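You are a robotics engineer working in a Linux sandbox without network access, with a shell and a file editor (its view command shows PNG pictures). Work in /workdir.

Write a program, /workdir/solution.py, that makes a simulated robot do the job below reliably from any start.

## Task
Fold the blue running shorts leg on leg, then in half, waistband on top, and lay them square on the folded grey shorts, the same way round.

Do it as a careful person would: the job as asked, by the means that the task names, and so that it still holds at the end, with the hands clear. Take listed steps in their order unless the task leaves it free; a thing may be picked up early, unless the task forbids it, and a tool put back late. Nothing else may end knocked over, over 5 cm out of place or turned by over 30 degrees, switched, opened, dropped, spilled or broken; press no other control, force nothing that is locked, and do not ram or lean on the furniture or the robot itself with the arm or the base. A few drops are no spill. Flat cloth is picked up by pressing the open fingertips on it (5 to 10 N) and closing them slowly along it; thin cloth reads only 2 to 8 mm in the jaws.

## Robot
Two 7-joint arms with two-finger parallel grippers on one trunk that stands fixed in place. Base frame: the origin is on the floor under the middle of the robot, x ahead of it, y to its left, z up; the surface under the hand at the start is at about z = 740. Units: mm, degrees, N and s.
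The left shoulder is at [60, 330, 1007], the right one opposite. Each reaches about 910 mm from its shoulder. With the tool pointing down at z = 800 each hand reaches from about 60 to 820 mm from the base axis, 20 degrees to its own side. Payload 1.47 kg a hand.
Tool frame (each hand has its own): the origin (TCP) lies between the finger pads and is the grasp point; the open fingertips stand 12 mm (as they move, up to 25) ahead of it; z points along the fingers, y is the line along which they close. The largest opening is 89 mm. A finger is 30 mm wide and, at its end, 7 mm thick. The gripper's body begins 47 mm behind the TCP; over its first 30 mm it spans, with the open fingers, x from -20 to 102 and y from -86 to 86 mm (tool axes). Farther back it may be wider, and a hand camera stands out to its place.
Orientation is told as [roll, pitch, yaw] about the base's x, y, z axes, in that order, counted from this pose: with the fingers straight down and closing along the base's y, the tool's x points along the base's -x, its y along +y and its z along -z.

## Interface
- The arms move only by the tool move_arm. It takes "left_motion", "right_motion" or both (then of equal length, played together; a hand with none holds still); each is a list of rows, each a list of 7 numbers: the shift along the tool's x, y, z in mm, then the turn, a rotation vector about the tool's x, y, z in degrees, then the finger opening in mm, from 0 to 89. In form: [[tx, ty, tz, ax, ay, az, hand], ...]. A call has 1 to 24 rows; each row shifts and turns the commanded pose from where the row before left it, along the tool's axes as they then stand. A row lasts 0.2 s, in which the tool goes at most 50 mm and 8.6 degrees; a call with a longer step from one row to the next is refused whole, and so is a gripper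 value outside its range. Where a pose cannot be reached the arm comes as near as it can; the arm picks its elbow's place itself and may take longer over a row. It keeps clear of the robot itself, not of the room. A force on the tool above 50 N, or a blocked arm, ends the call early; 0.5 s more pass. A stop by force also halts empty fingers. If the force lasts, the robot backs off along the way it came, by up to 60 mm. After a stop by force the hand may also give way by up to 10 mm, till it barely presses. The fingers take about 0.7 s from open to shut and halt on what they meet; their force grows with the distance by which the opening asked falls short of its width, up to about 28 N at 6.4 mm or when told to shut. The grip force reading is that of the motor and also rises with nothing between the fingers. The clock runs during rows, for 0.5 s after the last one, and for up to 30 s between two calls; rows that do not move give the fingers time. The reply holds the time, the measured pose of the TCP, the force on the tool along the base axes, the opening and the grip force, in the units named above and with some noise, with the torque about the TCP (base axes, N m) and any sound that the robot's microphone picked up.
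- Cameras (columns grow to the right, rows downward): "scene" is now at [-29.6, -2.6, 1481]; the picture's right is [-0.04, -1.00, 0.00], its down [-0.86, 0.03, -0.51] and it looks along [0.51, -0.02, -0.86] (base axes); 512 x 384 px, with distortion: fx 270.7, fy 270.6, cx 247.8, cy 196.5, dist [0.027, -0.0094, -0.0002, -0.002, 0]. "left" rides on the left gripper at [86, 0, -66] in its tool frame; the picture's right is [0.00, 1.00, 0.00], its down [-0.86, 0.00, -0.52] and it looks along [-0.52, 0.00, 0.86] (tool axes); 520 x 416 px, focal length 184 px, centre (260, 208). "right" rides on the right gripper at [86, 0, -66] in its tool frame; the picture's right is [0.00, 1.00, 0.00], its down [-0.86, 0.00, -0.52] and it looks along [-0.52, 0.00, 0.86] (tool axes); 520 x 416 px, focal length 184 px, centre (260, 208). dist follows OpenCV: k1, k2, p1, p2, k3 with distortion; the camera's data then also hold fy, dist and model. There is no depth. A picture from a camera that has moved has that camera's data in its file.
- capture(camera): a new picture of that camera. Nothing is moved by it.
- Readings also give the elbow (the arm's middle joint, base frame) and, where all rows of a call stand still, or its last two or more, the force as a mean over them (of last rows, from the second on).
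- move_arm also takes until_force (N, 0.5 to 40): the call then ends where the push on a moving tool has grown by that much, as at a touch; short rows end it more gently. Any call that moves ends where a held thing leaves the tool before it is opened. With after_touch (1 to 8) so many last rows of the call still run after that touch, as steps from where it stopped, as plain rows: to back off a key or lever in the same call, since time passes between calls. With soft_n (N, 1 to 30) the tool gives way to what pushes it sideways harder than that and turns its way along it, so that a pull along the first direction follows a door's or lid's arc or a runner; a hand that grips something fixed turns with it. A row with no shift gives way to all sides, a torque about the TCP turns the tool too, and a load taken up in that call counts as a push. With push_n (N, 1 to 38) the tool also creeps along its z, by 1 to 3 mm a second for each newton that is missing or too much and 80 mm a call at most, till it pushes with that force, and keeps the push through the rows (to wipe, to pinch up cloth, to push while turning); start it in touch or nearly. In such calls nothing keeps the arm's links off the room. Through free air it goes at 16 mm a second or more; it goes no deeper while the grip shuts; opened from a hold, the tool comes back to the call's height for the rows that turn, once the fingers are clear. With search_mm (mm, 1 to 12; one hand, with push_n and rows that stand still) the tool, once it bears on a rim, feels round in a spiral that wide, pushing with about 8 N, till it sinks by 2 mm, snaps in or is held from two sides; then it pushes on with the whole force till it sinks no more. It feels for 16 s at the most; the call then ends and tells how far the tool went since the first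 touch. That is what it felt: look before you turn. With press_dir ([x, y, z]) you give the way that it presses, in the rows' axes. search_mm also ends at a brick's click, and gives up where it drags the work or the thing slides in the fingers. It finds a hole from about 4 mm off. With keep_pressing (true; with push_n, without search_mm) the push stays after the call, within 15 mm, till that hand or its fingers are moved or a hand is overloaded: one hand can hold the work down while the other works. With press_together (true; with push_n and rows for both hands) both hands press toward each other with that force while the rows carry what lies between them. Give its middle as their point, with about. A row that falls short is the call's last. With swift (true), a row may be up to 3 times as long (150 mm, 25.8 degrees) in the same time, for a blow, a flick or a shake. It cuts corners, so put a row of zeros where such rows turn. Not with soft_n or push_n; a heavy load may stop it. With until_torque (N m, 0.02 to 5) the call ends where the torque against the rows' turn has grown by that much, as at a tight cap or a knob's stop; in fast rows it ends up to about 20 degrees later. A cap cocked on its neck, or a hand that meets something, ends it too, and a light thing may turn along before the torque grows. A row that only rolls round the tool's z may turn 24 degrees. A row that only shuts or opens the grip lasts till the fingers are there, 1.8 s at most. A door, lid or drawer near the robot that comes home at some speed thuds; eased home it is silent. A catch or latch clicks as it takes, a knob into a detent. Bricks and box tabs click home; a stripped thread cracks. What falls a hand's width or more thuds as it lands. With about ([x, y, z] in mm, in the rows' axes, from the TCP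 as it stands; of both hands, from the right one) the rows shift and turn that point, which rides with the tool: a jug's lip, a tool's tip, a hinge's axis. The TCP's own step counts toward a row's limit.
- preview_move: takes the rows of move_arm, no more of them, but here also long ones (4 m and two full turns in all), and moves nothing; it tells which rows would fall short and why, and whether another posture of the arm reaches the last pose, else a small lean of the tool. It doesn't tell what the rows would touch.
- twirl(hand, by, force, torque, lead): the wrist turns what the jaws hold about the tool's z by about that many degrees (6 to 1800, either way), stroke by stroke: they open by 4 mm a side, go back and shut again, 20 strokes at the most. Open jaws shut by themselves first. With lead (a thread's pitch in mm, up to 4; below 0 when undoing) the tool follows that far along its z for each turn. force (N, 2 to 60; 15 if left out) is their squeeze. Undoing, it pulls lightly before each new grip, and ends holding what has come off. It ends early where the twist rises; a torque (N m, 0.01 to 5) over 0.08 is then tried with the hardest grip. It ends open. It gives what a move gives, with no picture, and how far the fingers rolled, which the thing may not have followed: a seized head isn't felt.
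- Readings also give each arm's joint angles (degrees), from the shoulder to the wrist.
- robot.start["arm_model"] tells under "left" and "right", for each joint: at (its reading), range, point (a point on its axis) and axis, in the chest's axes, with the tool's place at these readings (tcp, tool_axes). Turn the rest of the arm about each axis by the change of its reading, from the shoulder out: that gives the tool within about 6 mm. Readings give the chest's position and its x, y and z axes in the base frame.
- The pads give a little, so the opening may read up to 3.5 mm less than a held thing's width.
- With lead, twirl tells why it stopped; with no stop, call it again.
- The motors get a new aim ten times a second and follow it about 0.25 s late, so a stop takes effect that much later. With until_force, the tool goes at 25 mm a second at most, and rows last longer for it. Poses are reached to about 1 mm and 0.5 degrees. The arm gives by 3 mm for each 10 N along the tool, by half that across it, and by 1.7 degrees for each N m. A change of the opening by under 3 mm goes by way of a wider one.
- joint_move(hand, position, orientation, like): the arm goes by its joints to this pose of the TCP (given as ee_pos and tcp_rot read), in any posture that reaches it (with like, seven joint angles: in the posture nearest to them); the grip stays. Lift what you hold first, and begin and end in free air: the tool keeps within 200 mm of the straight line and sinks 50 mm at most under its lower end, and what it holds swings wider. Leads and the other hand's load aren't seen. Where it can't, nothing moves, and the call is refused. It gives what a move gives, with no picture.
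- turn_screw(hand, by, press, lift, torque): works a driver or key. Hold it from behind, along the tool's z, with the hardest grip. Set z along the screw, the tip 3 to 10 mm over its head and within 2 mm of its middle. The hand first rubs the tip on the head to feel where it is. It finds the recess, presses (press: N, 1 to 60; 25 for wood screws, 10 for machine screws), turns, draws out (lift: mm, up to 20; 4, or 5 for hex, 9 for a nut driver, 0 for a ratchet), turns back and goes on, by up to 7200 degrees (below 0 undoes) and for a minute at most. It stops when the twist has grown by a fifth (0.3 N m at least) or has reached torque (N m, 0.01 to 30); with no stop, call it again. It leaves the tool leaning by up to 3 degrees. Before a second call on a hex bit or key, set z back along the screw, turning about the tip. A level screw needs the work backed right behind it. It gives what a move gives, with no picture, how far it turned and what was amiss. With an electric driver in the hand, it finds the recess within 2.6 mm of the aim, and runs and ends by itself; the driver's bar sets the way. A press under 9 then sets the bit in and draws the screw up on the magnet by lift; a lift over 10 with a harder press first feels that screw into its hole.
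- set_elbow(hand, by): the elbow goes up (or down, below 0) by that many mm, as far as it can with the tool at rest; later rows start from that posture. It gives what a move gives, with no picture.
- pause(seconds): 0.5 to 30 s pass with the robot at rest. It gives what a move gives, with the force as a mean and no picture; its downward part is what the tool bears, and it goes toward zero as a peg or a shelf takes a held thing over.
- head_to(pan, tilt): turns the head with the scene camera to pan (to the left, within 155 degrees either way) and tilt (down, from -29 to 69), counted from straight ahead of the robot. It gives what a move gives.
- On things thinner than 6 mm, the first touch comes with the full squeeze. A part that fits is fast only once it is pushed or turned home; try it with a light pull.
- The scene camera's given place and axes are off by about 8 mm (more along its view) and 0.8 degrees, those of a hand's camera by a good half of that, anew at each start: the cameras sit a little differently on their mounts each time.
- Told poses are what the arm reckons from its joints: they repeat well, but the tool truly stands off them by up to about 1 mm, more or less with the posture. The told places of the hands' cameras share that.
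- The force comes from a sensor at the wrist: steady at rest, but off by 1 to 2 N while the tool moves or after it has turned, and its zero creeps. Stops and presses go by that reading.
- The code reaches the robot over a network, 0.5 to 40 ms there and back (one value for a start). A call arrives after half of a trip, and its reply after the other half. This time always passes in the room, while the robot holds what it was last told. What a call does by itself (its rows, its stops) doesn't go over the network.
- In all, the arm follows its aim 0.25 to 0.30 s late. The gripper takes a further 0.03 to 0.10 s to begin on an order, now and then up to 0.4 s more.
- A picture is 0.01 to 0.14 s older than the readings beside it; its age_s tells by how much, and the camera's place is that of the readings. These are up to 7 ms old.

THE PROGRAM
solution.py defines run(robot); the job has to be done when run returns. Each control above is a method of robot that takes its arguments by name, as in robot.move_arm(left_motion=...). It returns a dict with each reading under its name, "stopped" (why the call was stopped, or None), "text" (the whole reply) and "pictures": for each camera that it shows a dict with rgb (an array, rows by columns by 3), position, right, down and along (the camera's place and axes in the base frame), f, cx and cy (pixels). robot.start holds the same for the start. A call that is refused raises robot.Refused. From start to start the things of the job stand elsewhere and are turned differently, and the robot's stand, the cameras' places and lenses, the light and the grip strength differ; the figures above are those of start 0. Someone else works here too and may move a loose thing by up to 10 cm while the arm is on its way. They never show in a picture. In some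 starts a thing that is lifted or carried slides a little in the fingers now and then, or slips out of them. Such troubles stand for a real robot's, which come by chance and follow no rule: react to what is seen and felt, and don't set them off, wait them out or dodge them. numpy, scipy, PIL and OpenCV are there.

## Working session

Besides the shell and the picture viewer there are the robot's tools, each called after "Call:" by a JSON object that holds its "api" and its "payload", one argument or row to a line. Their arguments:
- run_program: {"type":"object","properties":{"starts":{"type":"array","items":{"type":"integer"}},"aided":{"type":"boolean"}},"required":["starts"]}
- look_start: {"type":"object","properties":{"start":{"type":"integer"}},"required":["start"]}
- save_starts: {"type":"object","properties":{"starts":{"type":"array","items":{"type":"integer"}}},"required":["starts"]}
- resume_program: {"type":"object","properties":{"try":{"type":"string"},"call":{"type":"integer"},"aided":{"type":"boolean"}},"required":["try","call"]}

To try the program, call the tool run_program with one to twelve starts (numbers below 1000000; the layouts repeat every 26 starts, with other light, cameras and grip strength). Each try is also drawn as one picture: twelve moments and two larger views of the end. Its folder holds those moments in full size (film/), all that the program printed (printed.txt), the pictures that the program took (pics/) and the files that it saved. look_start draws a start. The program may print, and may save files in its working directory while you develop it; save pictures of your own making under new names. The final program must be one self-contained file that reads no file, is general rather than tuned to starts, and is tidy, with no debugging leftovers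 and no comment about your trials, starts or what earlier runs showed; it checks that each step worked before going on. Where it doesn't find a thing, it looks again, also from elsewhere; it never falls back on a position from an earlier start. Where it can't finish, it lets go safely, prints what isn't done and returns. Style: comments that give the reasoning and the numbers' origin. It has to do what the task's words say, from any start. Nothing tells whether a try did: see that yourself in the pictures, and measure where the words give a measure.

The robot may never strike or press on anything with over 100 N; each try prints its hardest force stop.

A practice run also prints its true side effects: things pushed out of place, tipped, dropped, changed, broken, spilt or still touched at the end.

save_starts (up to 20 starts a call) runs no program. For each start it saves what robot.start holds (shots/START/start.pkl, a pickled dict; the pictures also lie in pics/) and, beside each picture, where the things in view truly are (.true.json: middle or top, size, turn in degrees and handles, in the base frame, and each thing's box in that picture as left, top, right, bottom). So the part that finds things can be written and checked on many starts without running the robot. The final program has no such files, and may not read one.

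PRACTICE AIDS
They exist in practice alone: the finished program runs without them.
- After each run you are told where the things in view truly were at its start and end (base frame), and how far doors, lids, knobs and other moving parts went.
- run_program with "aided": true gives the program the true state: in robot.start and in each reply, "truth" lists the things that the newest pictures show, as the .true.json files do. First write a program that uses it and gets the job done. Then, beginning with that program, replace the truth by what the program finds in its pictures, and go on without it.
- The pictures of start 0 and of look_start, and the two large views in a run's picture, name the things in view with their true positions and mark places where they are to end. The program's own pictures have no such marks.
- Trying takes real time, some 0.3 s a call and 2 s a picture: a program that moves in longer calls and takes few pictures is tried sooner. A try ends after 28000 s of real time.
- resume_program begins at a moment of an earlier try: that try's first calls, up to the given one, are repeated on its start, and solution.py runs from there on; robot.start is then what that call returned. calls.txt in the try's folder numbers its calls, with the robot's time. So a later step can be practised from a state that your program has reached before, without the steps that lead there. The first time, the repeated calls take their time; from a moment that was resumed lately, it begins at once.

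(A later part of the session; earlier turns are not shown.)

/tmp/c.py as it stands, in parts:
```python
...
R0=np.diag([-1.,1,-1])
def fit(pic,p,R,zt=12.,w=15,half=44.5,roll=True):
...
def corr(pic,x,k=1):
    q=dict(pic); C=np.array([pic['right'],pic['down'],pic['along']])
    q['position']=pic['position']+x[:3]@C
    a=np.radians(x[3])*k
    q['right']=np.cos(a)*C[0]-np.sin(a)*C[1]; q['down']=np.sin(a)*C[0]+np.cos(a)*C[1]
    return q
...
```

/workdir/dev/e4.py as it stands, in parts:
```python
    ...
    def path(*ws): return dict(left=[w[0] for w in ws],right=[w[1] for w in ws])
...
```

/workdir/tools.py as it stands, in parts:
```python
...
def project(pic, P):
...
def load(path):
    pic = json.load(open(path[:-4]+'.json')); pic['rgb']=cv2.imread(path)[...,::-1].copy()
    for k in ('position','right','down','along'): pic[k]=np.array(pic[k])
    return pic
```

View /workdir/pics/m.png

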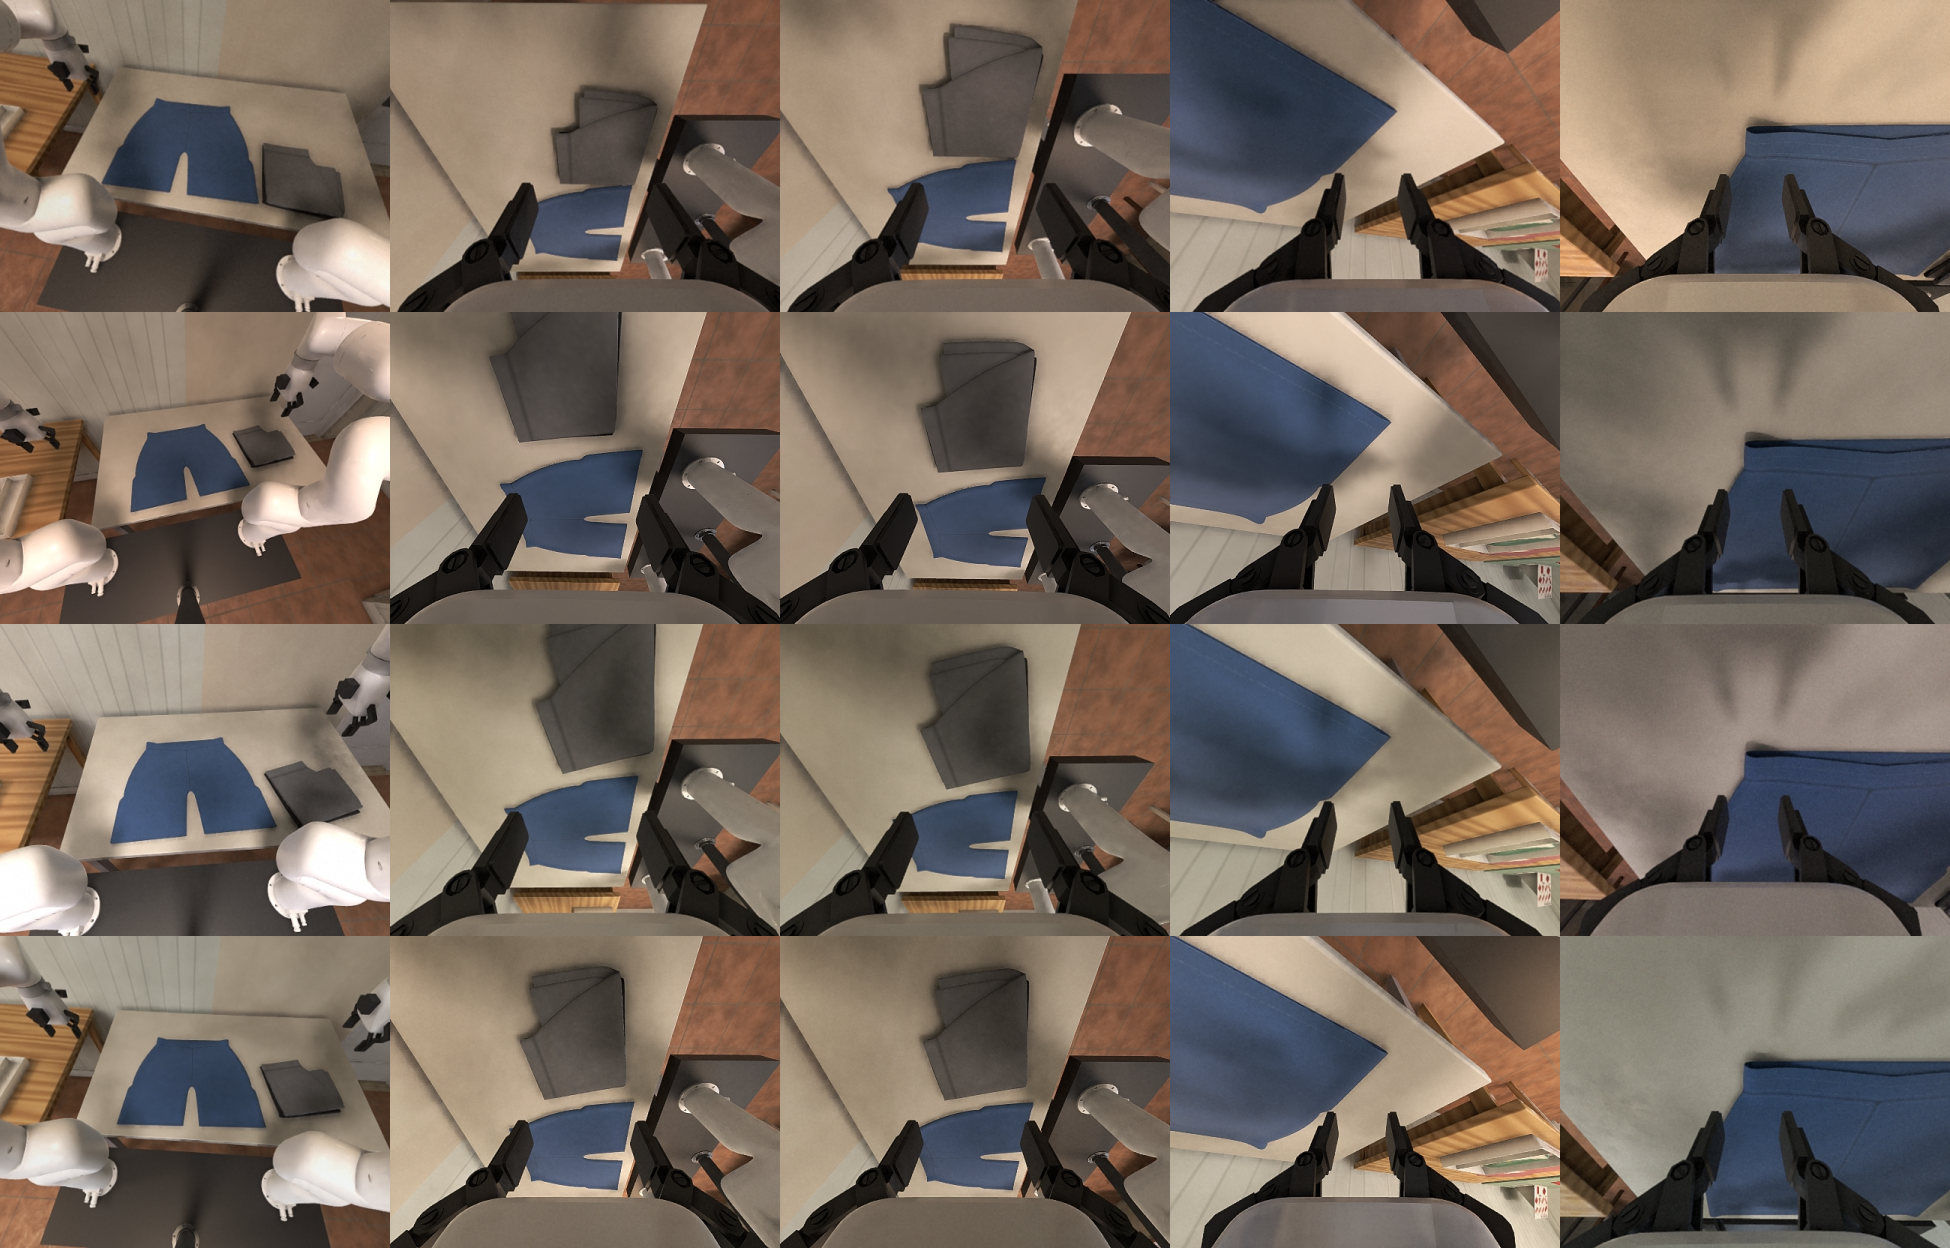

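```bash
cd /workdir && cat > /tmp/t.py <<'E'
import sys; sys.path.insert(0,'/workdir'); sys.path.insert(0,'/tmp')
from tools import *
import glob
from c import fit,corr,R0,Rot
ims=[]
for s in (0,5,7,8,12,14,19,21,24,3):
    tr={t['name']:t for t in json.load(open(f'shots/{s}/pics/000_scene.true.json'))['things']}['folded grey shorts']
    p=load(f'runs/010_start{s}/pics/008_right.png')
    R=np.array([-0.52*p['along']-0.86*p['down'],p['right'],0.86*p['along']-0.52*p['down']]).T; R=Rot.from_matrix(R).as_matrix()
    P=p['position']-R@[86,0,-66]
    x,sc,u=fit(p,P,R); print(s,x.round(1),round(sc,2)); p=corr(p,x)
    a=np.radians(tr['yaw']+90); A=np.array([np.cos(a),np.sin(a),0]); L=np.array([-A[1],A[0],0])
    g=np.arange(200,-200,-1.); S,T=np.meshgrid(g,g,indexing='ij')
    X=np.array([*tr['centre'][:2],765])+S[...,None]*A+T[...,None]*L
    uu,vv=project(p,X); im=cv2.remap(p['rgb'],uu.astype('f4'),vv.astype('f4'),cv2.INTER_CUBIC)[...,::-1]
    im=(255*(im/255.)**.7).astype('u1').copy()
    cv2.rectangle(im,(200-158,200-139),(200+158,200+139),(0,255,255),1)
    ims.append(im)
cv2.imwrite('pics/m.png',np.vstack([np.hstack(ims[:5]),np.hstack(ims[5:])]))
# colour stats
for f in sorted(glob.glob('runs/010_start*/pics/004_scene.png')+glob.glob('runs/010_start*/pics/012_right.png')+glob.glob('runs/009*/pics/07*.png')):
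    im=cv2.GaussianBlur(cv2.imread(f).astype('f4'),(0,0),1)
    r=np.log((im[...,0]+8)/(im[...,2]+8))
    print(f[5:],np.histogram(r,np.arange(-.3,.91,.1))[0]//100)
E
python3 /tmp/t.py
```

```text
0 [ 2.5  2.   5.  -0.5] 0.73
5 [ 2.  -2.3  4.2  0.2] 0.71
7 [-0.5  2.3  1.7 -0.3] 0.74
8 [-5.9  1.3  3.5  0. ] 0.77
12 [ 2.2 -2.4 -6.7 -0.4] 0.92
14 [-1.5 -5.2 -0.3  0.2] 0.74
19 [2.7 2.2 4.4 0.6] 0.89
21 [-2.2 -2.4  3.8  0.5] 0.65
24 [-2.4 -1.7  4.3 -0.1] 0.77
3 [ 3.  -2.5 -9.3  0.3] 0.91
009_start4/pics/070_left.png [728 513  93  28   6   7  36 220 120   0   0   0]
009_start4/pics/071_right.png [  13 1039  388   58    6    7   35   86  109   45    3    0]
009_start4/pics/075_left.png [1341  766   24    0    0    0    0    0    0    0    0    0]
009_start4/pics/076_right.png [   9 1015  333  317    4    4    5    8   88  215    0    0]
009_start4/pics/077_scene.png [ 10 739 863 141   3   2   2  10  54   8   0   0]
010_start0/pics/004_scene.png [392 865 296   4   3   3   4  82  96   0   0   0]
010_start12/pics/004_scene.png [ 24 855 648  10   2   2   3  14 137   0   0   0]
010_start12/pics/012_right.png [ 62 662 482  60   3   9 138 180 168   0   0   0]
010_start14/pics/004_scene.png [ 31 791 587 164   2   3   2   4 107   2   0   0]
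010_start14/pics/012_right.png [241 563 400  25   4  46 142 285  33   0   0   0]
010_start19/pics/004_scene.png [838 235  41   2   2   3  83  10   0   0   0   0]
010_start19/pics/012_right.png [482 543 182   4   4 111 187 225   0   0   0   0]
010_start21/pics/004_scene.png [562 763 180   5   2   3   4 106  45   0   0   0]
010_start21/pics/012_right.png [216 834  90   5   4  21 158 250  96   0   0   0]
010_start24/pics/004_scene.png [260 691 617   9   2   2   2  12  92   0   0   0]
010_start24/pics/012_right.png [285 777 142   5   4  85 136 274  37   0   0   0]
010_start3/pics/004_scene.png [678 657 189   3   2   2   4 120  20   0   0   0]
010_start3/pics/012_right.png [526 411 123   3   8 122 181 180   0   0   0   0]
010_start5/pics/004_scene.png [461 825 259  31   3   3   4 103  70   0   0   0]
010_start5/pics/012_right.png [493 647  55   4   4 113 146 250   4   0   0   0]
010_start7/pics/004_scene.png [851 469   5   3   2   3  17 142   0   0   0   0]
010_start7/pics/012_right.png [ 67 783 365  22   4  18 129 173 209   0   0   0]
010_start8/pics/004_scene.png [907 406  33   3   3   3  51 108   0   0   0   0]
010_start8/pics/012_right.png [628 409  24   4  23 142 234 147   0   0   0   0]
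```

View /workdir/pics/m.png

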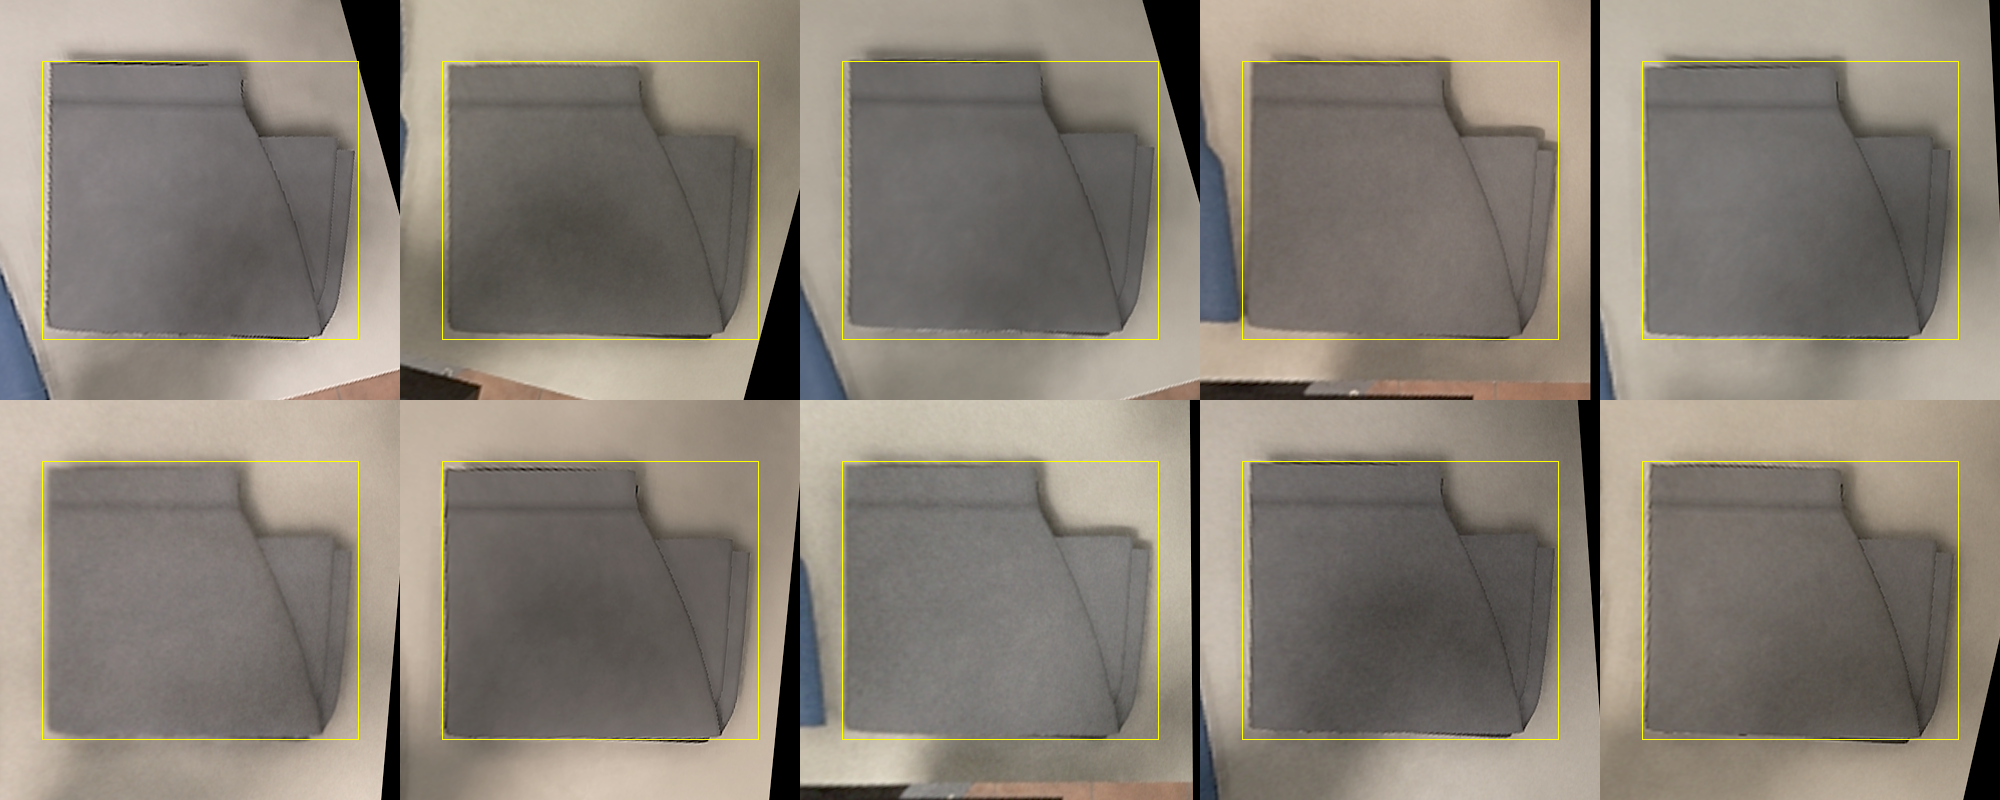

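```bash
mkdir -p /workdir/src && cd /workdir && cat > src/a_base.py <<'E'
"""Fold the blue shorts leg on leg, then in half, and lay them on the grey ones.

Lengths are in mm, angles in degrees, forces in N, all in the base frame.
"""
import cv2
import numpy as np
from scipy import ndimage, optimize
from scipy.spatial.transform import Rotation

HANDS = ("left", "right")
TABLE = 740.0                       # height of the table top, as the task gives it
UP = np.array([0.0, 0.0, 1.0])
DOWN = np.diag([-1.0, 1.0, -1.0])   # tool axes (columns) at roll, pitch and yaw 0


class Unfinished(Exception):
    """A step did not work; the text says which."""


# ------------------------------------------------------------------ geometry

def turn(vector):
    return Rotation.from_rotvec(vector, degrees=True).as_matrix()


def tool(yaw, lean=0.0, toward=0.0):
    """Tool axes: fingers down and turned by yaw, then leant to point toward a bearing."""
    b = np.radians(toward)
    return turn(lean * np.array([np.sin(b), -np.cos(b), 0])) @ turn(yaw * UP) @ DOWN


def grip_pose(point, axes, corner=0):
    """The TCP pose that puts the nearly shut fingertips at a point.

    The tips stand 25 mm ahead of the TCP and are 30 mm wide; a leaning hand
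    touches with one of their corners (+1: the one on the camera's side).
    """
    return np.asarray(point, float) - axes @ [15.0 * corner, 0, 25], axes


def bearing(vector):
    return np.degrees(np.arctan2(vector[1], vector[0]))


class Frame:
    """Axes on the table: s runs toward the waistband, t to the left of that."""

    def __init__(self, origin, angle):
        self.origin = np.array(origin[:2], float)
        self.angle = (angle + 180) % 360 - 180
        self.axes = turn(angle * UP)[:2, :2]

    def at(self, s, t, z):
        return np.append(self.origin + self.axes @ [s, t], z)

    def local(self, points):
        return (np.asarray(points)[..., :2] - self.origin) @ self.axes

    def world(self, points):
        return self.origin + np.asarray(points) @ self.axes.T

    def moved(self, s, t, angle=0.0):
        return Frame(self.at(s, t, 0), self.angle + angle)


# ---------------------------------------------------------------------- arms

class Arm:
    """Kinematics of one arm, from the model that the robot hands over."""

    def __init__(self, start, hand):
        model = start["arm_model"][hand]
        chest = np.array(start["chest axes"], float).T
        place = np.array(start["chest position"], float)
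        self.side = 1 if hand == "left" else -1
        self.shoulder = np.array([60.0, 330.0 * self.side, 1007.0])
        self.at, self.range = np.array(model["at"]), np.array(model["range"])
        self.axis = np.array(model["axis"]) @ chest.T
        self.axis /= np.linalg.norm(self.axis, axis=1)[:, None]
        self.point = np.array(model["point"]) @ chest.T + place
        self.tcp = chest @ model["tcp"] + place
        self.axes = chest @ np.array(model["tool_axes"]).T

    def forward(self, joints):
        rot, shift, points, axes = np.eye(3), np.zeros(3), [], []
        for axis, point, angle in zip(self.axis, self.point, joints - self.at):
            points.append(rot @ point + shift)
            axes.append(rot @ axis)
            step = turn(axis * angle)
            shift, rot = rot @ (point - step @ point) + shift, rot @ step
        return rot @ self.tcp + shift, rot @ self.axes, np.array(points), np.array(axes)

    def posture(self, pose):
        """Joint angles for a pose with the elbow straight up (third joint at 0).

        That posture leaves the shoulder and the wrist far from their limits for
        the rows that follow. Damped least squares; 300 mm weigh as one radian.
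        """
        best = None
        for roll in (-120, 0, 120):
            joints = np.array([-self.side * bearing(pose[0] - self.shoulder), 20, 0, 90, 0, 70, roll])
            for _ in range(60):
                tcp, rot, points, axes = self.forward(joints)
                error = np.r_[(pose[0] - tcp) / 300, Rotation.from_matrix(pose[1] @ rot.T).as_rotvec(),
                              -0.1 * np.radians(joints[2])]
                jac = np.vstack([np.cross(axes, tcp - points).T / 300, axes.T, 0.1 * np.eye(7)[2]])
                step = np.degrees(np.linalg.solve(jac.T @ jac + 1e-3 * np.eye(7), jac.T @ error))
                joints = np.clip(joints + step / max(1, np.abs(step).max() / 15),
                                 self.range[:, 0] + 2, self.range[:, 1] - 2)
                if np.abs(step).max() < 0.05:
                    break
            cost = np.linalg.norm(error) + 1e-5 * abs(joints[6])
            if best is None or cost < best[0]:
                best = cost, joints
        return best[1]

    def slack(self, pose):
        """How much farther the arm could stretch at a pose (below 0: out of reach).

        In the arm's model the wrist's middle joint lies 247 mm behind the TCP and
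        76 mm to its side, and at most 649 mm from the shoulder.
        """
        along = pose[1][:, 2]
        way = pose[0] - 247 * along - self.shoulder
        ahead = way @ along
        return 649 - np.hypot(ahead, np.linalg.norm(way - ahead * along) - 76)


class Hands:
    """Moves both hands through poses (TCP, axes) given in the base frame."""

    def __init__(self, robot):
        self.robot = robot
        self.arms = {hand: Arm(robot.start, hand) for hand in HANDS}
        self.reading = robot.start
        self.asked = {hand: min(89.0, self.opening(hand)) for hand in HANDS}

    def pose(self, hand):
        rot = Rotation.from_euler("xyz", self.reading[hand + "_tcp_rot"], degrees=True)
        return np.array(self.reading[hand + "_ee_pos"], float), rot.as_matrix() @ DOWN

    def opening(self, hand):
        return float(self.reading[hand + "_opening"])

    def holds(self, hand):
        """Shut fingers read 0 when empty and 2 mm or more on the cloth."""
        return self.asked[hand] == 0 and self.opening(hand) > 1.0

    def rows(self, paths, step, swivel=7.5, least=1):
        """Rows that take each hand along its list of poses, all in step."""
        rows = {hand: [] for hand in paths}
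        tracks = {hand: [self.pose(hand)] + list(path) for hand, path in paths.items()}
        for i in range(len(next(iter(paths.values())))):
            legs = {hand: (track[i][1], track[i + 1][0] - track[i][0],
                           Rotation.from_matrix(track[i][1].T @ track[i + 1][1]).as_rotvec(degrees=True))
                    for hand, track in tracks.items()}
            count = int(np.ceil(max(max(least, np.linalg.norm(shift) / step, np.linalg.norm(rot) / swivel)
                                    for _, shift, rot in legs.values())))
            for hand, (axes, shift, rot) in legs.items():
                for k in range(count):
                    local = (axes @ turn(rot * k / count)).T @ shift / count
                    rows[hand].append([*local.tolist(), *(rot / count).tolist(), self.asked[hand]])
        return rows

    def play(self, rows, **options):
        """Send rows, 24 to a call; tells whether all of them ran."""
        for i in range(0, len(next(iter(rows.values()))), 24):
            self.reading = self.robot.move_arm(
                **{hand + "_motion": rows[hand][i:i + 24] for hand in rows}, **options)
            if self.reading["stopped"] or "out of reach" in self.reading["text"]:
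                return False
        return True

    def move(self, step=40, **paths):
        """Follow the paths at up to step mm a row; tells whether they were completed."""
        return self.play(self.rows(paths, step))

    def reaches(self, **paths):
        rows = self.rows(paths, 4000, 179)
        reply = self.robot.preview_move(**{hand + "_motion": rows[hand] for hand in rows})
        return "every row is in reach" in reply["text"]

    def fingers(self, opening, hands, count=3, **options):
        """Take the fingers evenly to an opening in so many rows."""
        rows = {hand: [[0.0] * 6 + [float(np.clip(width, 0, 89))]
                       for width in np.linspace(self.opening(hand), opening, count + 1)[1:]]
                for hand in hands}
        self.asked.update({hand: float(opening) for hand in hands})
        return self.play(rows, **options)

    def swing(self, hand, pose):
        """Take an empty hand to a pose in free air, in the elbow-up posture."""
        def by_joints(goal):
            angles = Rotation.from_matrix(goal[1] @ DOWN.T).as_euler("xyz", degrees=True)
            try:
                self.reading = self.robot.joint_move(
                    hand=hand, position=goal[0].tolist(), orientation=angles.tolist(),
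                    like=self.arms[hand].posture(goal).tolist())
            except self.robot.Refused:
                return False
            return np.linalg.norm(self.pose(hand)[0] - goal[0]) < 10

        if by_joints(pose):
            return
        # The planner may find no way for a long move, so offer it shorter ones.
        for share, height in ((0.5, 1000), (0.25, 1080), (0.75, 950)):
            place = self.pose(hand)[0] * (1 - share) + pose[0] * share
            way = np.array([max(place[0], 400), place[1], height])
            if by_joints((way, pose[1])) and by_joints(pose):
                return
        if not (self.reaches(**{hand: [pose]}) and self.move(**{hand: [pose]})):
            raise Unfinished(f"the {hand} hand found no way to {np.round(pose[0])}")

    def pinch(self, **poses):
        """Pinch up the cloth at poses whose fingertips lie on the surface below it.

        Each hand feels its way down, then presses with 7 N (the middle of the 5 to
        10 N that the task advises) while its fingers shut by about 8 mm a row.
        """
        self.move(**{hand: [(place + 26 * UP, axes)] for hand, (place, axes) in poses.items()})
        for hand, (place, axes) in poses.items():
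            self.play(self.rows({hand: [(place - 12 * UP, axes)]}, 10), until_force=4)
        # Cloth that springs aside between the fingers can end the call early.
        for _ in range(4):
            widest = max(self.opening(hand) for hand in poses)
            if self.fingers(0, poses, max(2, round(widest / 8)), push_n=7):
                break
        return all(self.holds(hand) for hand in poses)

E
cat > src/b_eyes.py <<'E'

# -------------------------------------------------------------------- vision

class View:
    """One picture, with what is needed to lay it out on a level plane."""

    def __init__(self, picture, place, axes, blue_from, opening):
        self.picture, self.place, self.axes = picture, place, axes
        rgb = cv2.GaussianBlur(picture["rgb"].astype(np.float32), (0, 0), 0.7) + 8
        self.blueness = np.log(rgb[..., 2] / rgb[..., 0]) - blue_from
        self.light = np.log(rgb.mean(2))
        self.clear = np.ones(self.light.shape, np.float32)
        if opening is not None:
            # A hand's own fingers and body, outlined in its pictures with 10 px to spare.
            tip = 0.92 * opening + 30
            for side in (-1, 1):
                finger = [(max(0, 0.7 * opening - 12), 220), (tip, 220), (tip + 170, 370), (260, 400),
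                          (260, 416), (0, 416), (0, 355), (max(0, 0.7 * opening - 12), 355)]
                cv2.fillPoly(self.clear, [np.int32([(260 + side * u, v) for u, v in finger])], 0)

    def pixels(self, points):
        local = (points - self.place) @ self.axes.T
        depth = np.maximum(local[..., 2], 1.0)
        x, y = local[..., 0] / depth, local[..., 1] / depth
        r2 = x * x + y * y
        if self.picture.get("dist") is not None:
            k1, k2, p1, p2, k3 = self.picture["dist"]
            gain = 1 + r2 * (k1 + r2 * (k2 + r2 * k3))
            x, y = (x * gain + 2 * p1 * x * y + p2 * (r2 + 2 * x * x),
                    y * gain + p1 * (r2 + 2 * y * y) + 2 * p2 * x * y)
        u = self.picture["cx"] + self.picture["f"] * x
        v = self.picture["cy"] + self.picture.get("fy", self.picture["f"]) * y
        ahead = r2 < 3.5  # the lens model only holds out to the picture's corners
        return np.where(ahead, u, -9).astype(np.float32), np.where(ahead, v, -9).astype(np.float32)


class Map:
    """A view laid out on the plane at height z, in a square round a frame's origin."""

    def __init__(self, view, frame, z, reach, cell=2.0):
        self.frame, self.cell = frame, cell
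        self.ticks = np.arange(-reach, reach + cell / 2, cell)
        self.grid = np.stack(np.meshgrid(self.ticks, self.ticks, indexing="ij"), -1)
        u, v = view.pixels(np.dstack([frame.world(self.grid), np.full(self.grid.shape[:2], z)]))
        self.seen = cv2.remap(view.clear, u, v, cv2.INTER_LINEAR) > 0.99
        self.light = cv2.remap(view.light, u, v, cv2.INTER_LINEAR)
        self.blue = self.seen & (cv2.remap(view.blueness, u, v, cv2.INTER_LINEAR) > 0)

    def cloth(self):
        """Mask of the largest blue patch, or None if there is none of 30 cm2."""
        labels, count = ndimage.label(ndimage.binary_opening(self.blue, iterations=1))
        sizes = np.bincount(labels.ravel(), minlength=2)[1:]
        if sizes.max() * self.cell ** 2 < 3000:
            return None
        return ndimage.binary_fill_holes(labels == 1 + sizes.argmax())

    def outline(self, mask):
        """The rim of a mask as (s, t) points, and which of them are true edges and not
        just the border of what the camera sees."""
        rims, _ = cv2.findContours(mask.astype(np.uint8), cv2.RETR_EXTERNAL, cv2.CHAIN_APPROX_NONE)
        cols, rows = max(rims, key=len)[:, 0].T
        return self.grid[rows, cols], ndimage.binary_erosion(self.seen, iterations=3)[rows, cols]


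class Eyes:
    """Takes pictures, with each hand camera's mounting error taken out."""

    def __init__(self, robot, hands):
        self.robot, self.hands = robot, hands
        self.mount = {}       # hand -> (shift along the camera's axes, roll, quality of the fit)
        self.blue_from = {}   # camera -> log(blue / red) above which a pixel is blue cloth

    def look(self, camera):
        picture = self.robot.capture(camera=camera)["pictures"][camera]
        place = np.array(picture["position"], float)
        axes = np.array([picture[name] for name in ("right", "down", "along")], float)
        opening = None
        if camera in HANDS:
            opening = self.hands.opening(camera)
            if opening > 87 and self.mount.get(camera, (0, 0, 0))[2] < 0.85:
                fit = self.fit_mount(picture, place, axes, self.hands.pose(camera))
                if fit[2] > self.mount.get(camera, (0, 0, 0.55))[2]:
                    self.mount[camera] = fit
            shift, roll, _ = self.mount.get(camera, (np.zeros(3), 0.0, 0))
            place, axes = place + shift @ axes, turn(roll * UP) @ axes
        if camera not in self.blue_from:
            # Whatever the colour cast, the cloth reads about 0.6 above the table and 0.4
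            # above white and grey things, so the limit is put 0.28 under the cloth's value.
            values = View(picture, place, axes, 0, None).blueness
            if (values > 0.22).sum() > 2000:
                self.blue_from[camera] = np.median(values[values > 0.22]) - 0.28
        return View(picture, place, axes, self.blue_from.get(camera, 0.2), opening)

    @staticmethod
    def fit_mount(picture, place, axes, pose):
        """Shift and roll of a hand camera, from where it sees its own wide-open fingertips.

        The tips' outline follows from their given size: 30 mm wide, 7 mm thick, 89 mm
        apart and 12 mm ahead of the TCP. They are darker than all that lies behind them.
        """
        points, normals = [], []
        for side in (-1, 1):
            corners = np.array([(15, 51.5, -2), (15, 51.5, 12), (15, 44.5, 12), (-15, 44.5, 12),
                                (-15, 44.5, -16)]) * [1, side, 1]
            corners = (corners @ pose[1].T + pose[0] - place) @ axes.T
            for a, b, count in zip(corners, corners[1:], (6, 6, 14, 14)):
                way = b[:2] / b[2] - a[:2] / a[2]
                points.extend(a + np.linspace(0.15, 0.85, count)[:, None] * (b - a))
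                normals.extend([side * np.array([-way[1], way[0]]) / np.linalg.norm(way)] * count)
        points, normals = np.array(points), np.array(normals)
        light = np.log(cv2.GaussianBlur(picture["rgb"].max(2).astype(np.float32), (0, 0), 0.8) + 10)

        def contrast(shift, roll, gap):
            local = (points - shift[..., None, :]) @ turn(roll * UP).T
            uv = local[..., :2] / local[..., 2:] * picture["f"] + [picture["cx"], picture["cy"]]
            outer, inner = (ndimage.map_coordinates(light, [p[..., 1], p[..., 0]], order=1)
                            for p in (uv + gap * normals, uv - gap * normals))
            return np.tanh(2 * (outer - inner)).mean(-1)

        # The task puts the error at about 4 mm; three times that is searched.
        shifts = np.stack(np.meshgrid(*[np.arange(-12, 12.1, 2)] * 3), -1).reshape(-1, 3)
        first = np.append(shifts[contrast(shifts, 0, 2.5).argmax()], 0)
        fit = optimize.minimize(
            lambda x: -contrast(x[:3], x[3], 1.2), first, method="Nelder-Mead",
            options={"initial_simplex": first + np.vstack([np.zeros(4), np.diag([1, 1, 1, 0.5])]),
                     "xatol": 0.03})
        return fit.x[:3], fit.x[3], -fit.fun


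WORKSPACE = Frame((550, -150), 0)   # middle of what the two hands can reach on the table


def farthest(points, direction):
    return points[(points @ direction).argmax()]


class OpenShorts:
    """The shorts lying open: their frame and their four corners."""

    def __init__(self, hem, waist):
        self.hem, self.waist = hem, waist   # each: left corner, right corner
        self.frame = Frame((hem.mean(0) + waist.mean(0)) / 2, bearing(waist.mean(0) - hem.mean(0)))
        self.length = np.linalg.norm(waist.mean(0) - hem.mean(0))
        self.hem_half = np.linalg.norm(hem[0] - hem[1]) / 2
        self.waist_half = np.linalg.norm(waist[0] - waist[1]) / 2


def find_open(view):
    """The shorts if they lie open and in full view, else None."""
    chart = Map(view, WORKSPACE, TABLE + 5, 800)
    mask = chart.cloth()
    if mask is None:
        return None
    rim, _ = chart.outline(mask)
    rim = WORKSPACE.world(rim)
    # The deepest dent in the outline is the gap between the legs; it points at the waist.
    hull = np.sort(cv2.convexHull(np.float32(rim), returnPoints=False)[:, 0])
    dents = []
    for i, j in zip(hull, np.append(hull[1:], hull[0] + len(rim))):
        part = rim[np.arange(i, j + 1) % len(rim)]
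        edge = Frame(part[0], bearing(part[-1] - part[0]))
        depth = edge.local(part)[:, 1]
        deepest = depth[np.abs(depth).argmax()]
        dents.append((abs(deepest), edge.angle + 90 * np.sign(deepest)))
    depth, angle = max(dents)
    if depth < 100:
        return None
    frame = Frame(rim.mean(0), angle)
    local = frame.local(rim)
    shorts = OpenShorts(*(frame.world([farthest(local, (s, 1)), farthest(local, (s, -1))]) for s in (-1, 1.4)))
    # Open shorts are their own mirror image; a turned-over or hidden part spoils that.
    mask = Map(view, shorts.frame, TABLE + 5, 420).cloth()
    shorts.symmetry = (mask & mask[:, ::-1]).sum() / (mask | mask[:, ::-1]).sum()
    return shorts if shorts.symmetry > 0.9 else None


def find_corner(view, near, angle, direction, z, within=60):
    """The cloth's corner that points in a direction (s, t), close to a place; else None."""
    chart = Map(view, Frame(near, angle), z, within + 30, 1.0)
    mask = chart.cloth()
    if mask is None:
        return None
    rim, real = chart.outline(mask)
    best = (rim @ direction).argmax()
    if not real[best] or np.linalg.norm(rim[best]) > within:
        return None
    return chart.frame.world(rim[best])


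# Outline (s, t) of folded shorts about the middle of their bounding box, measured on the
# grey pair from above: centre fold, cross fold, side of the legs, hems, hip and waistband.
FOLDED = np.array([(136, 151), (-130, 151), (-135, -123), (-100, -143), (52, -153), (63, -62),
                   (95, -43), (136, -40)], float)
PILE_TOP = TABLE + 27   # two folded pairs


def find_pile(view, near=None):
    """The frame of the grey shorts and the share of their outline that was seen; else None.

    The outline is matched to steps from dark to light, which soft shadows do not make.
    """
    points, normals = [], []
    for a, b in zip(FOLDED, np.roll(FOLDED, -1, 0)):
        count = int(np.linalg.norm(b - a) / 5)
        points.extend(a + (np.arange(count)[:, None] + 0.5) / count * (b - a))
        normals.extend([np.array([b[1] - a[1], a[0] - b[0]]) / np.linalg.norm(b - a)] * count)
    points, normals = np.array(points), np.array(normals)

    def steps(chart, blur):
        usable = ndimage.binary_erosion(chart.seen & ~chart.blue, iterations=2)
        slope = np.array(np.gradient(cv2.GaussianBlur(chart.light, (0, 0), blur))) * 2.5 * blur
        return np.float32(slope * usable / (np.hypot(*slope) + 0.25))

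    chart = Map(view, near or WORKSPACE, PILE_TOP - 3, 360 if near else 800, 5.0)
    field, best = steps(chart, 1.2), (0, None)
    for angle in range(-40, 41, 4) if near else range(-180, 180, 4):
        rot = Frame((0, 0), angle)
        cells = tuple(np.int32(np.round(rot.world(points) / chart.cell)).T + 45)
        score = 0
        for layer, normal in zip(field, rot.world(normals).T):
            kernel = np.zeros((91, 91), np.float32)
            kernel[cells] = normal / len(points)
            score = score + cv2.filter2D(layer, -1, kernel, borderType=cv2.BORDER_CONSTANT)
        if score.max() > best[0]:
            best = score.max(), chart.frame.moved(*chart.grid.reshape(-1, 2)[score.argmax()], angle)
    if best[1] is None:
        return None
    chart = Map(view, best[1], PILE_TOP - 3, 200, 1.0)
    fit = np.array([0.0, 0.0, 0.0, 1.0])
    for blur in (5, 2):
        field = steps(chart, blur)

        def strength(x):
            rot = Frame(x[:2], x[2])
            cells = (rot.world(points * x[3]) + 200).T
            return sum(ndimage.map_coordinates(layer, cells, order=1) * normal
                       for layer, normal in zip(field, rot.world(normals).T))

        fit = optimize.minimize(
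            lambda x: -strength(x).mean(), fit, method="Nelder-Mead",
            options={"initial_simplex": fit + np.vstack([np.zeros(4), np.diag([3, 3, 1, 0.02])]),
                     "xatol": 0.02}).x
    return best[1].moved(*fit[:3]), (strength(fit) > 0.25).mean(), fit[3]

E
cat > /tmp/t.py <<'E'
import sys,time,glob; sys.path.insert(0,'/workdir')
from tools import load,json,pickle
exec(open('src/a_base.py').read()); exec(open('src/b_eyes.py').read())
np.set_printoptions(precision=1,suppress=True,linewidth=200)
class Fake:
    def __init__(s): s.o=89
    def capture(s,camera): return {'pictures':{camera:s.p}}
    def opening(s,h): return s.o
    def pose(s,h):
        p=s.p; R=np.array([-0.5150*p['along']-0.8572*p['down'],p['right'],0.8572*p['along']-0.5150*p['down']]).T; R=Rotation.from_matrix(R).as_matrix()
        return p['position']-R@[86,0,-66],R
if __name__=='__main__':
  for s in (0,5,7,8,12,14,19,21,24,3):
    T={t['name']:t for t in json.load(open(f'shots/{s}/pics/000_scene.true.json'))['things']}
    g=T['folded grey shorts']; c=np.array(T['blue running shorts']['own_corners'])[:,:2]
    F=Fake(); E=Eyes(F,F); d=pickle.load(open(f'shots/{s}/start.pkl','rb'))
    def V(n,o=89):
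        F.p=load(f'runs/010_start{s}/pics/{n}.png'); F.o=o; return E.look(n[4:])
    t=time.time(); V('000_left'); V('000_right'); sc=V('004_scene'); o=find_open(sc); t1=time.time()-t
    print(s,'open',o and (round(o.symmetry,3),round(o.frame.angle,1),(o.hem-c[:2]).ravel(),(o.waist-c[[3,2]]).ravel()),round(t1,2))
    G=Frame(g['centre'],g['yaw']+90); out=[]
    for v in (sc,V('005_right'),V('008_right')):
        t=time.time(); r=find_pile(v); out.append(np.r_[G.local(r[0].origin),r[0].angle-G.angle,r[1]*100,r[2]*100,time.time()-t])
    print('   pile',*out)
    if s: print('   corners',find_corner(V('012_right',46),c[0],2,(-1,1),745)-c[0],find_corner(V('016_left',46),c[3],2,(1,1),750)-c[3])
E
python3 /tmp/t.py
```

```text
0 open (np.float64(0.967), np.float64(1.3), array([14.,  7.,  4., 17.]), array([15.,  2., -3., 16.])) 0.25
   pile [-144.4  175.5   15.1  100.     0.     0.7] [141.8 139.6  -1.8 100.   -0.    0.7] [84.8 90.5 -0.1 85.2 41.2  0.7]
5 open (np.float64(0.985), np.float64(2.0), array([ 8., -1., 10., -5.]), array([19., -4., 13.,  4.])) 0.22
   pile [-123.4  159.2  -28.3  100.     0.     0.7] [134.  152.1  -9.4 100.   -0.    0.7] [-128.3  153.   -21.6  100.     0.     0.7]
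   corners [ 3.1 -2.9] [ 2.1 -2.9]
7 open (np.float64(0.981), np.float64(2.8), array([  2., -17.,  16.,  -7.]), array([11., -8., 15.,  4.])) 0.22
   pile [-122.8  157.6  -11.7  100.    -0.     0.7] [138.4 149.1 -19.1 100.    0.    0.7] [139.4 150.1 -24.7 100.    0.    0.7]
   corners [ 3.1 -3.9] [ 2.1 -1.9]
8 open (np.float64(0.983), np.float64(1.8), array([18., -3., 14.,  5.]), array([25., -4., 15.,  8.])) 0.2
   pile [-123.5  168.1   22.2  100.     0.     0.7] [ 50.6 -85.4 -12.   69.4  57.    0.7] [142.9 -44.   19.4 100.    0.    0.7]
   corners [ 4.1 -3.9] [ 3.1 -2.9]
12 open (np.float64(0.984), np.float64(2.1), array([ 8., -7., 12., 11.]), array([ 7., -6., -1., 16.])) 0.23
   pile [-104.6  175.8   19.3  100.    -0.     0.7] [-128.5  156.6   -8.3  100.     0.     0.7] [144.   -3.4   3.6 100.    0.    0.7]
   corners [ 3.1 -1.9] [ 2.1 -2.9]
14 open (np.float64(0.982), np.float64(2.9), array([-4., -1.,  4., 13.]), array([-1.,  8., -3., 24.])) 0.2
   pile [-134.6  174.7   20.8  100.     0.     0.7] [  46.2 -158.8  -35.9  100.     0.     0.7] [-16.5  17.4  -0.5  73.6  90.9   0.7]
   corners [ 3.1 -3.9] [ 2.1 -3.9]
19 open (np.float64(0.962), np.float64(2.7), array([-6., -3.,  2., 19.]), array([-13.,   4., -21.,  28.])) 0.21
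   pile [104.9 188.6 -23.1 100.   -0.    0.7] [ 68.  157.3 -23.9 100.   -0.    0.7] [-76.3 157.    2.8 100.   -0.    0.7]
   corners [ 2.1 -1.9] [ 1. -1.]
21 open (np.float64(0.978), np.float64(2.9), array([18.,  3., 26., 11.]), array([33., 16., 31., 20.])) 0.22
   pile [-112.   173.     2.   100.     0.     0.7] [ 49.1 -31.3   3.   80.6  68.6   0.7] [141.  -38.   21.4 100.    0.    0.7]
   corners [ 2.1 -1.9] [ 1.1 -3. ]
24 open (np.float64(0.972), np.float64(2.8), array([-2.,  3.,  6., 25.]), array([ -9.,  10., -11.,  36.])) 0.22
   pile [-136.8  188.    29.8  100.    -0.     0.7] [-69.6 153.8  27.3 100.   -0.    0.7] [139.3  65.5  11.  100.   -0.    0.7]
   corners [ 3.1 -2.9] [ 2.1 -2.9]
3 open (np.float64(0.977), np.float64(1.7), array([-4., -1., -8., 13.]), array([ -9.,  -2., -19.,  14.])) 0.22
   pile [-120.8  148.    -6.1   81.5   23.8    0.7] [ 67.4 153.7 -29.9 100.   -0.    0.7] [137.4 104.5 -16.7 100.    0.    0.7]
   corners [ 3.1 -3.9] [ 2.1 -3.9]
```

```bash
cd /workdir && sed -i 's/for layer, normal in zip(field, rot.world(normals).T))/for layer, normal in zip(field, rot.axes @ normals.T))/; s/for layer, normal in zip(field, rot.world(normals).T):/for layer, normal in zip(field, rot.axes @ normals.T):/' src/b_eyes.py && python3 /tmp/t.py | grep pile
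```

```text
   pile [-23.3  22.2  -2.2  89.4 101.5   0.7] [ 13.3   0.6  -0.2  69.4 101.1   0.7] [ 12.6   0.2  -0.   69.4 100.9   0.7]
   pile [ -4.9  -1.3  -1.4  76.4 106.    0.7] [ -2.1   0.6  -0.9  71.3 101.7   0.7] [ -3.    0.5  -1.   88.  101.2   0.7]
   pile [  6.7  -2.3  -1.4  74.5 106.1   0.7] [ 10.2  -0.4  -0.9  66.7 100.9   0.7] [  2.7   0.1  -1.6  87.5 101.    0.7]
   pile [ -2.    8.9  -2.3  88.9 103.6   0.6] [  6.3  -9.5   2.1  59.7 102.8   0.7] [  6.7  -4.3   1.8  58.8 101.6   0.7]
   pile [-10.9  21.3  -1.7  82.9 102.6   0.7] [ -5.1   3.8  -0.6  88.9 101.6   0.7] [  1.3  -0.2  -0.2  85.6 103.9   0.7]
   pile [ -8.1  17.4  -1.   87.  104.7   0.7] [ -4.7  -0.7  -1.2  81.  101.2   0.7] [  3.7  -0.6   1.9  76.4 101.7   0.7]
   pile [-17.2  37.7  -0.2  88.9 101.1   0.7] [ -6.5   5.7  -0.7  68.5 101.2   0.7] [ -4.8   3.7  -0.6  89.4 101.3   0.7]
   pile [ 15.1  15.2  -1.2  83.3 104.8   0.7] [  3.4  -3.8   2.6  63.4 102.9   0.7] [  3.7   1.9   1.3  69.9 101.8   0.7]
   pile [-12.7  36.1  -0.7  85.2 101.8   0.7] [ -1.1  -0.9  -1.2  71.3 101.9   0.7] [  0.4  -0.5  -1.   87.  101.1   0.7]
   pile [-23.2  25.   -2.3  87.  102.9   0.7] [ -4.4   0.3  -1.6  89.8 101.7   0.7] [ -3.3   0.7  -1.8  88.9 101.3   0.7]
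```

```bash
cd /workdir && cat > /tmp/t2.py <<'E'
exec(open('/tmp/t.py').read().split("if __name__")[0])
import matplotlib
E
python3 -c "import matplotlib" ; cat > /tmp/t2.py <<'E'
exec(open('/tmp/t.py').read().split("if __name__")[0])
W=np.full((900,1600,3),255,'u1')
for k,s in enumerate((0,5,7,8,12,14,19,21,24,3)):
    T={t['name']:t for t in json.load(open(f'shots/{s}/pics/000_scene.true.json'))['things']}
    g=T['folded grey shorts']
    F=Fake(); E=Eyes(F,F)
    def V(n,o=89):
        F.p=load(f'runs/010_start{s}/pics/{n}.png'); F.o=o; return E.look(n[4:])
    V('000_right'); v=V('008_right'); G=Frame(g['centre'],g['yaw']+90)
    m=Map(v,G,764,200,1.).light
    P=[m[200-170:200-100,200+20:200+130].mean(1)[::-1], m[200+100:200+170,200:200+130].mean(1), m[200-100:200+100,200+120:200+190].mean(0), m[200-20:200+30,200-190:200-120].mean(0)[::-1]]
    col=[int(c) for c in cv2.applyColorMap(np.uint8([[k*25]]),cv2.COLORMAP_JET)[0,0]]
    for j,p in enumerate(P):
        x0=(j%2)*800; y0=(j//2)*450+300; p=p-p[:8].mean()
        cv2.polylines(W,[np.int32(np.c_[x0+np.arange(70)*11,y0-p*280])],False,col,2)
        for i in range(0,70,10): cv2.putText(W,str(i+(100 if j<2 else 120)),(x0+i*11,y0+120),0,.5,(0,0,0)); cv2.line(W,(x0+i*11,y0+100),(x0+i*11,y0-280),(220,220,220))
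        cv2.putText(W,['near','far','left','right'][j],(x0+20,y0-250),0,1,(0,0,0))
cv2.imwrite('pics/m.png',W)
E
python3 /tmp/t2.py
```

```text
Traceback (most recent call last):
  File "<string>", line 1, in <module>
    import matplotlib
ModuleNotFoundError: No module named 'matplotlib'
```

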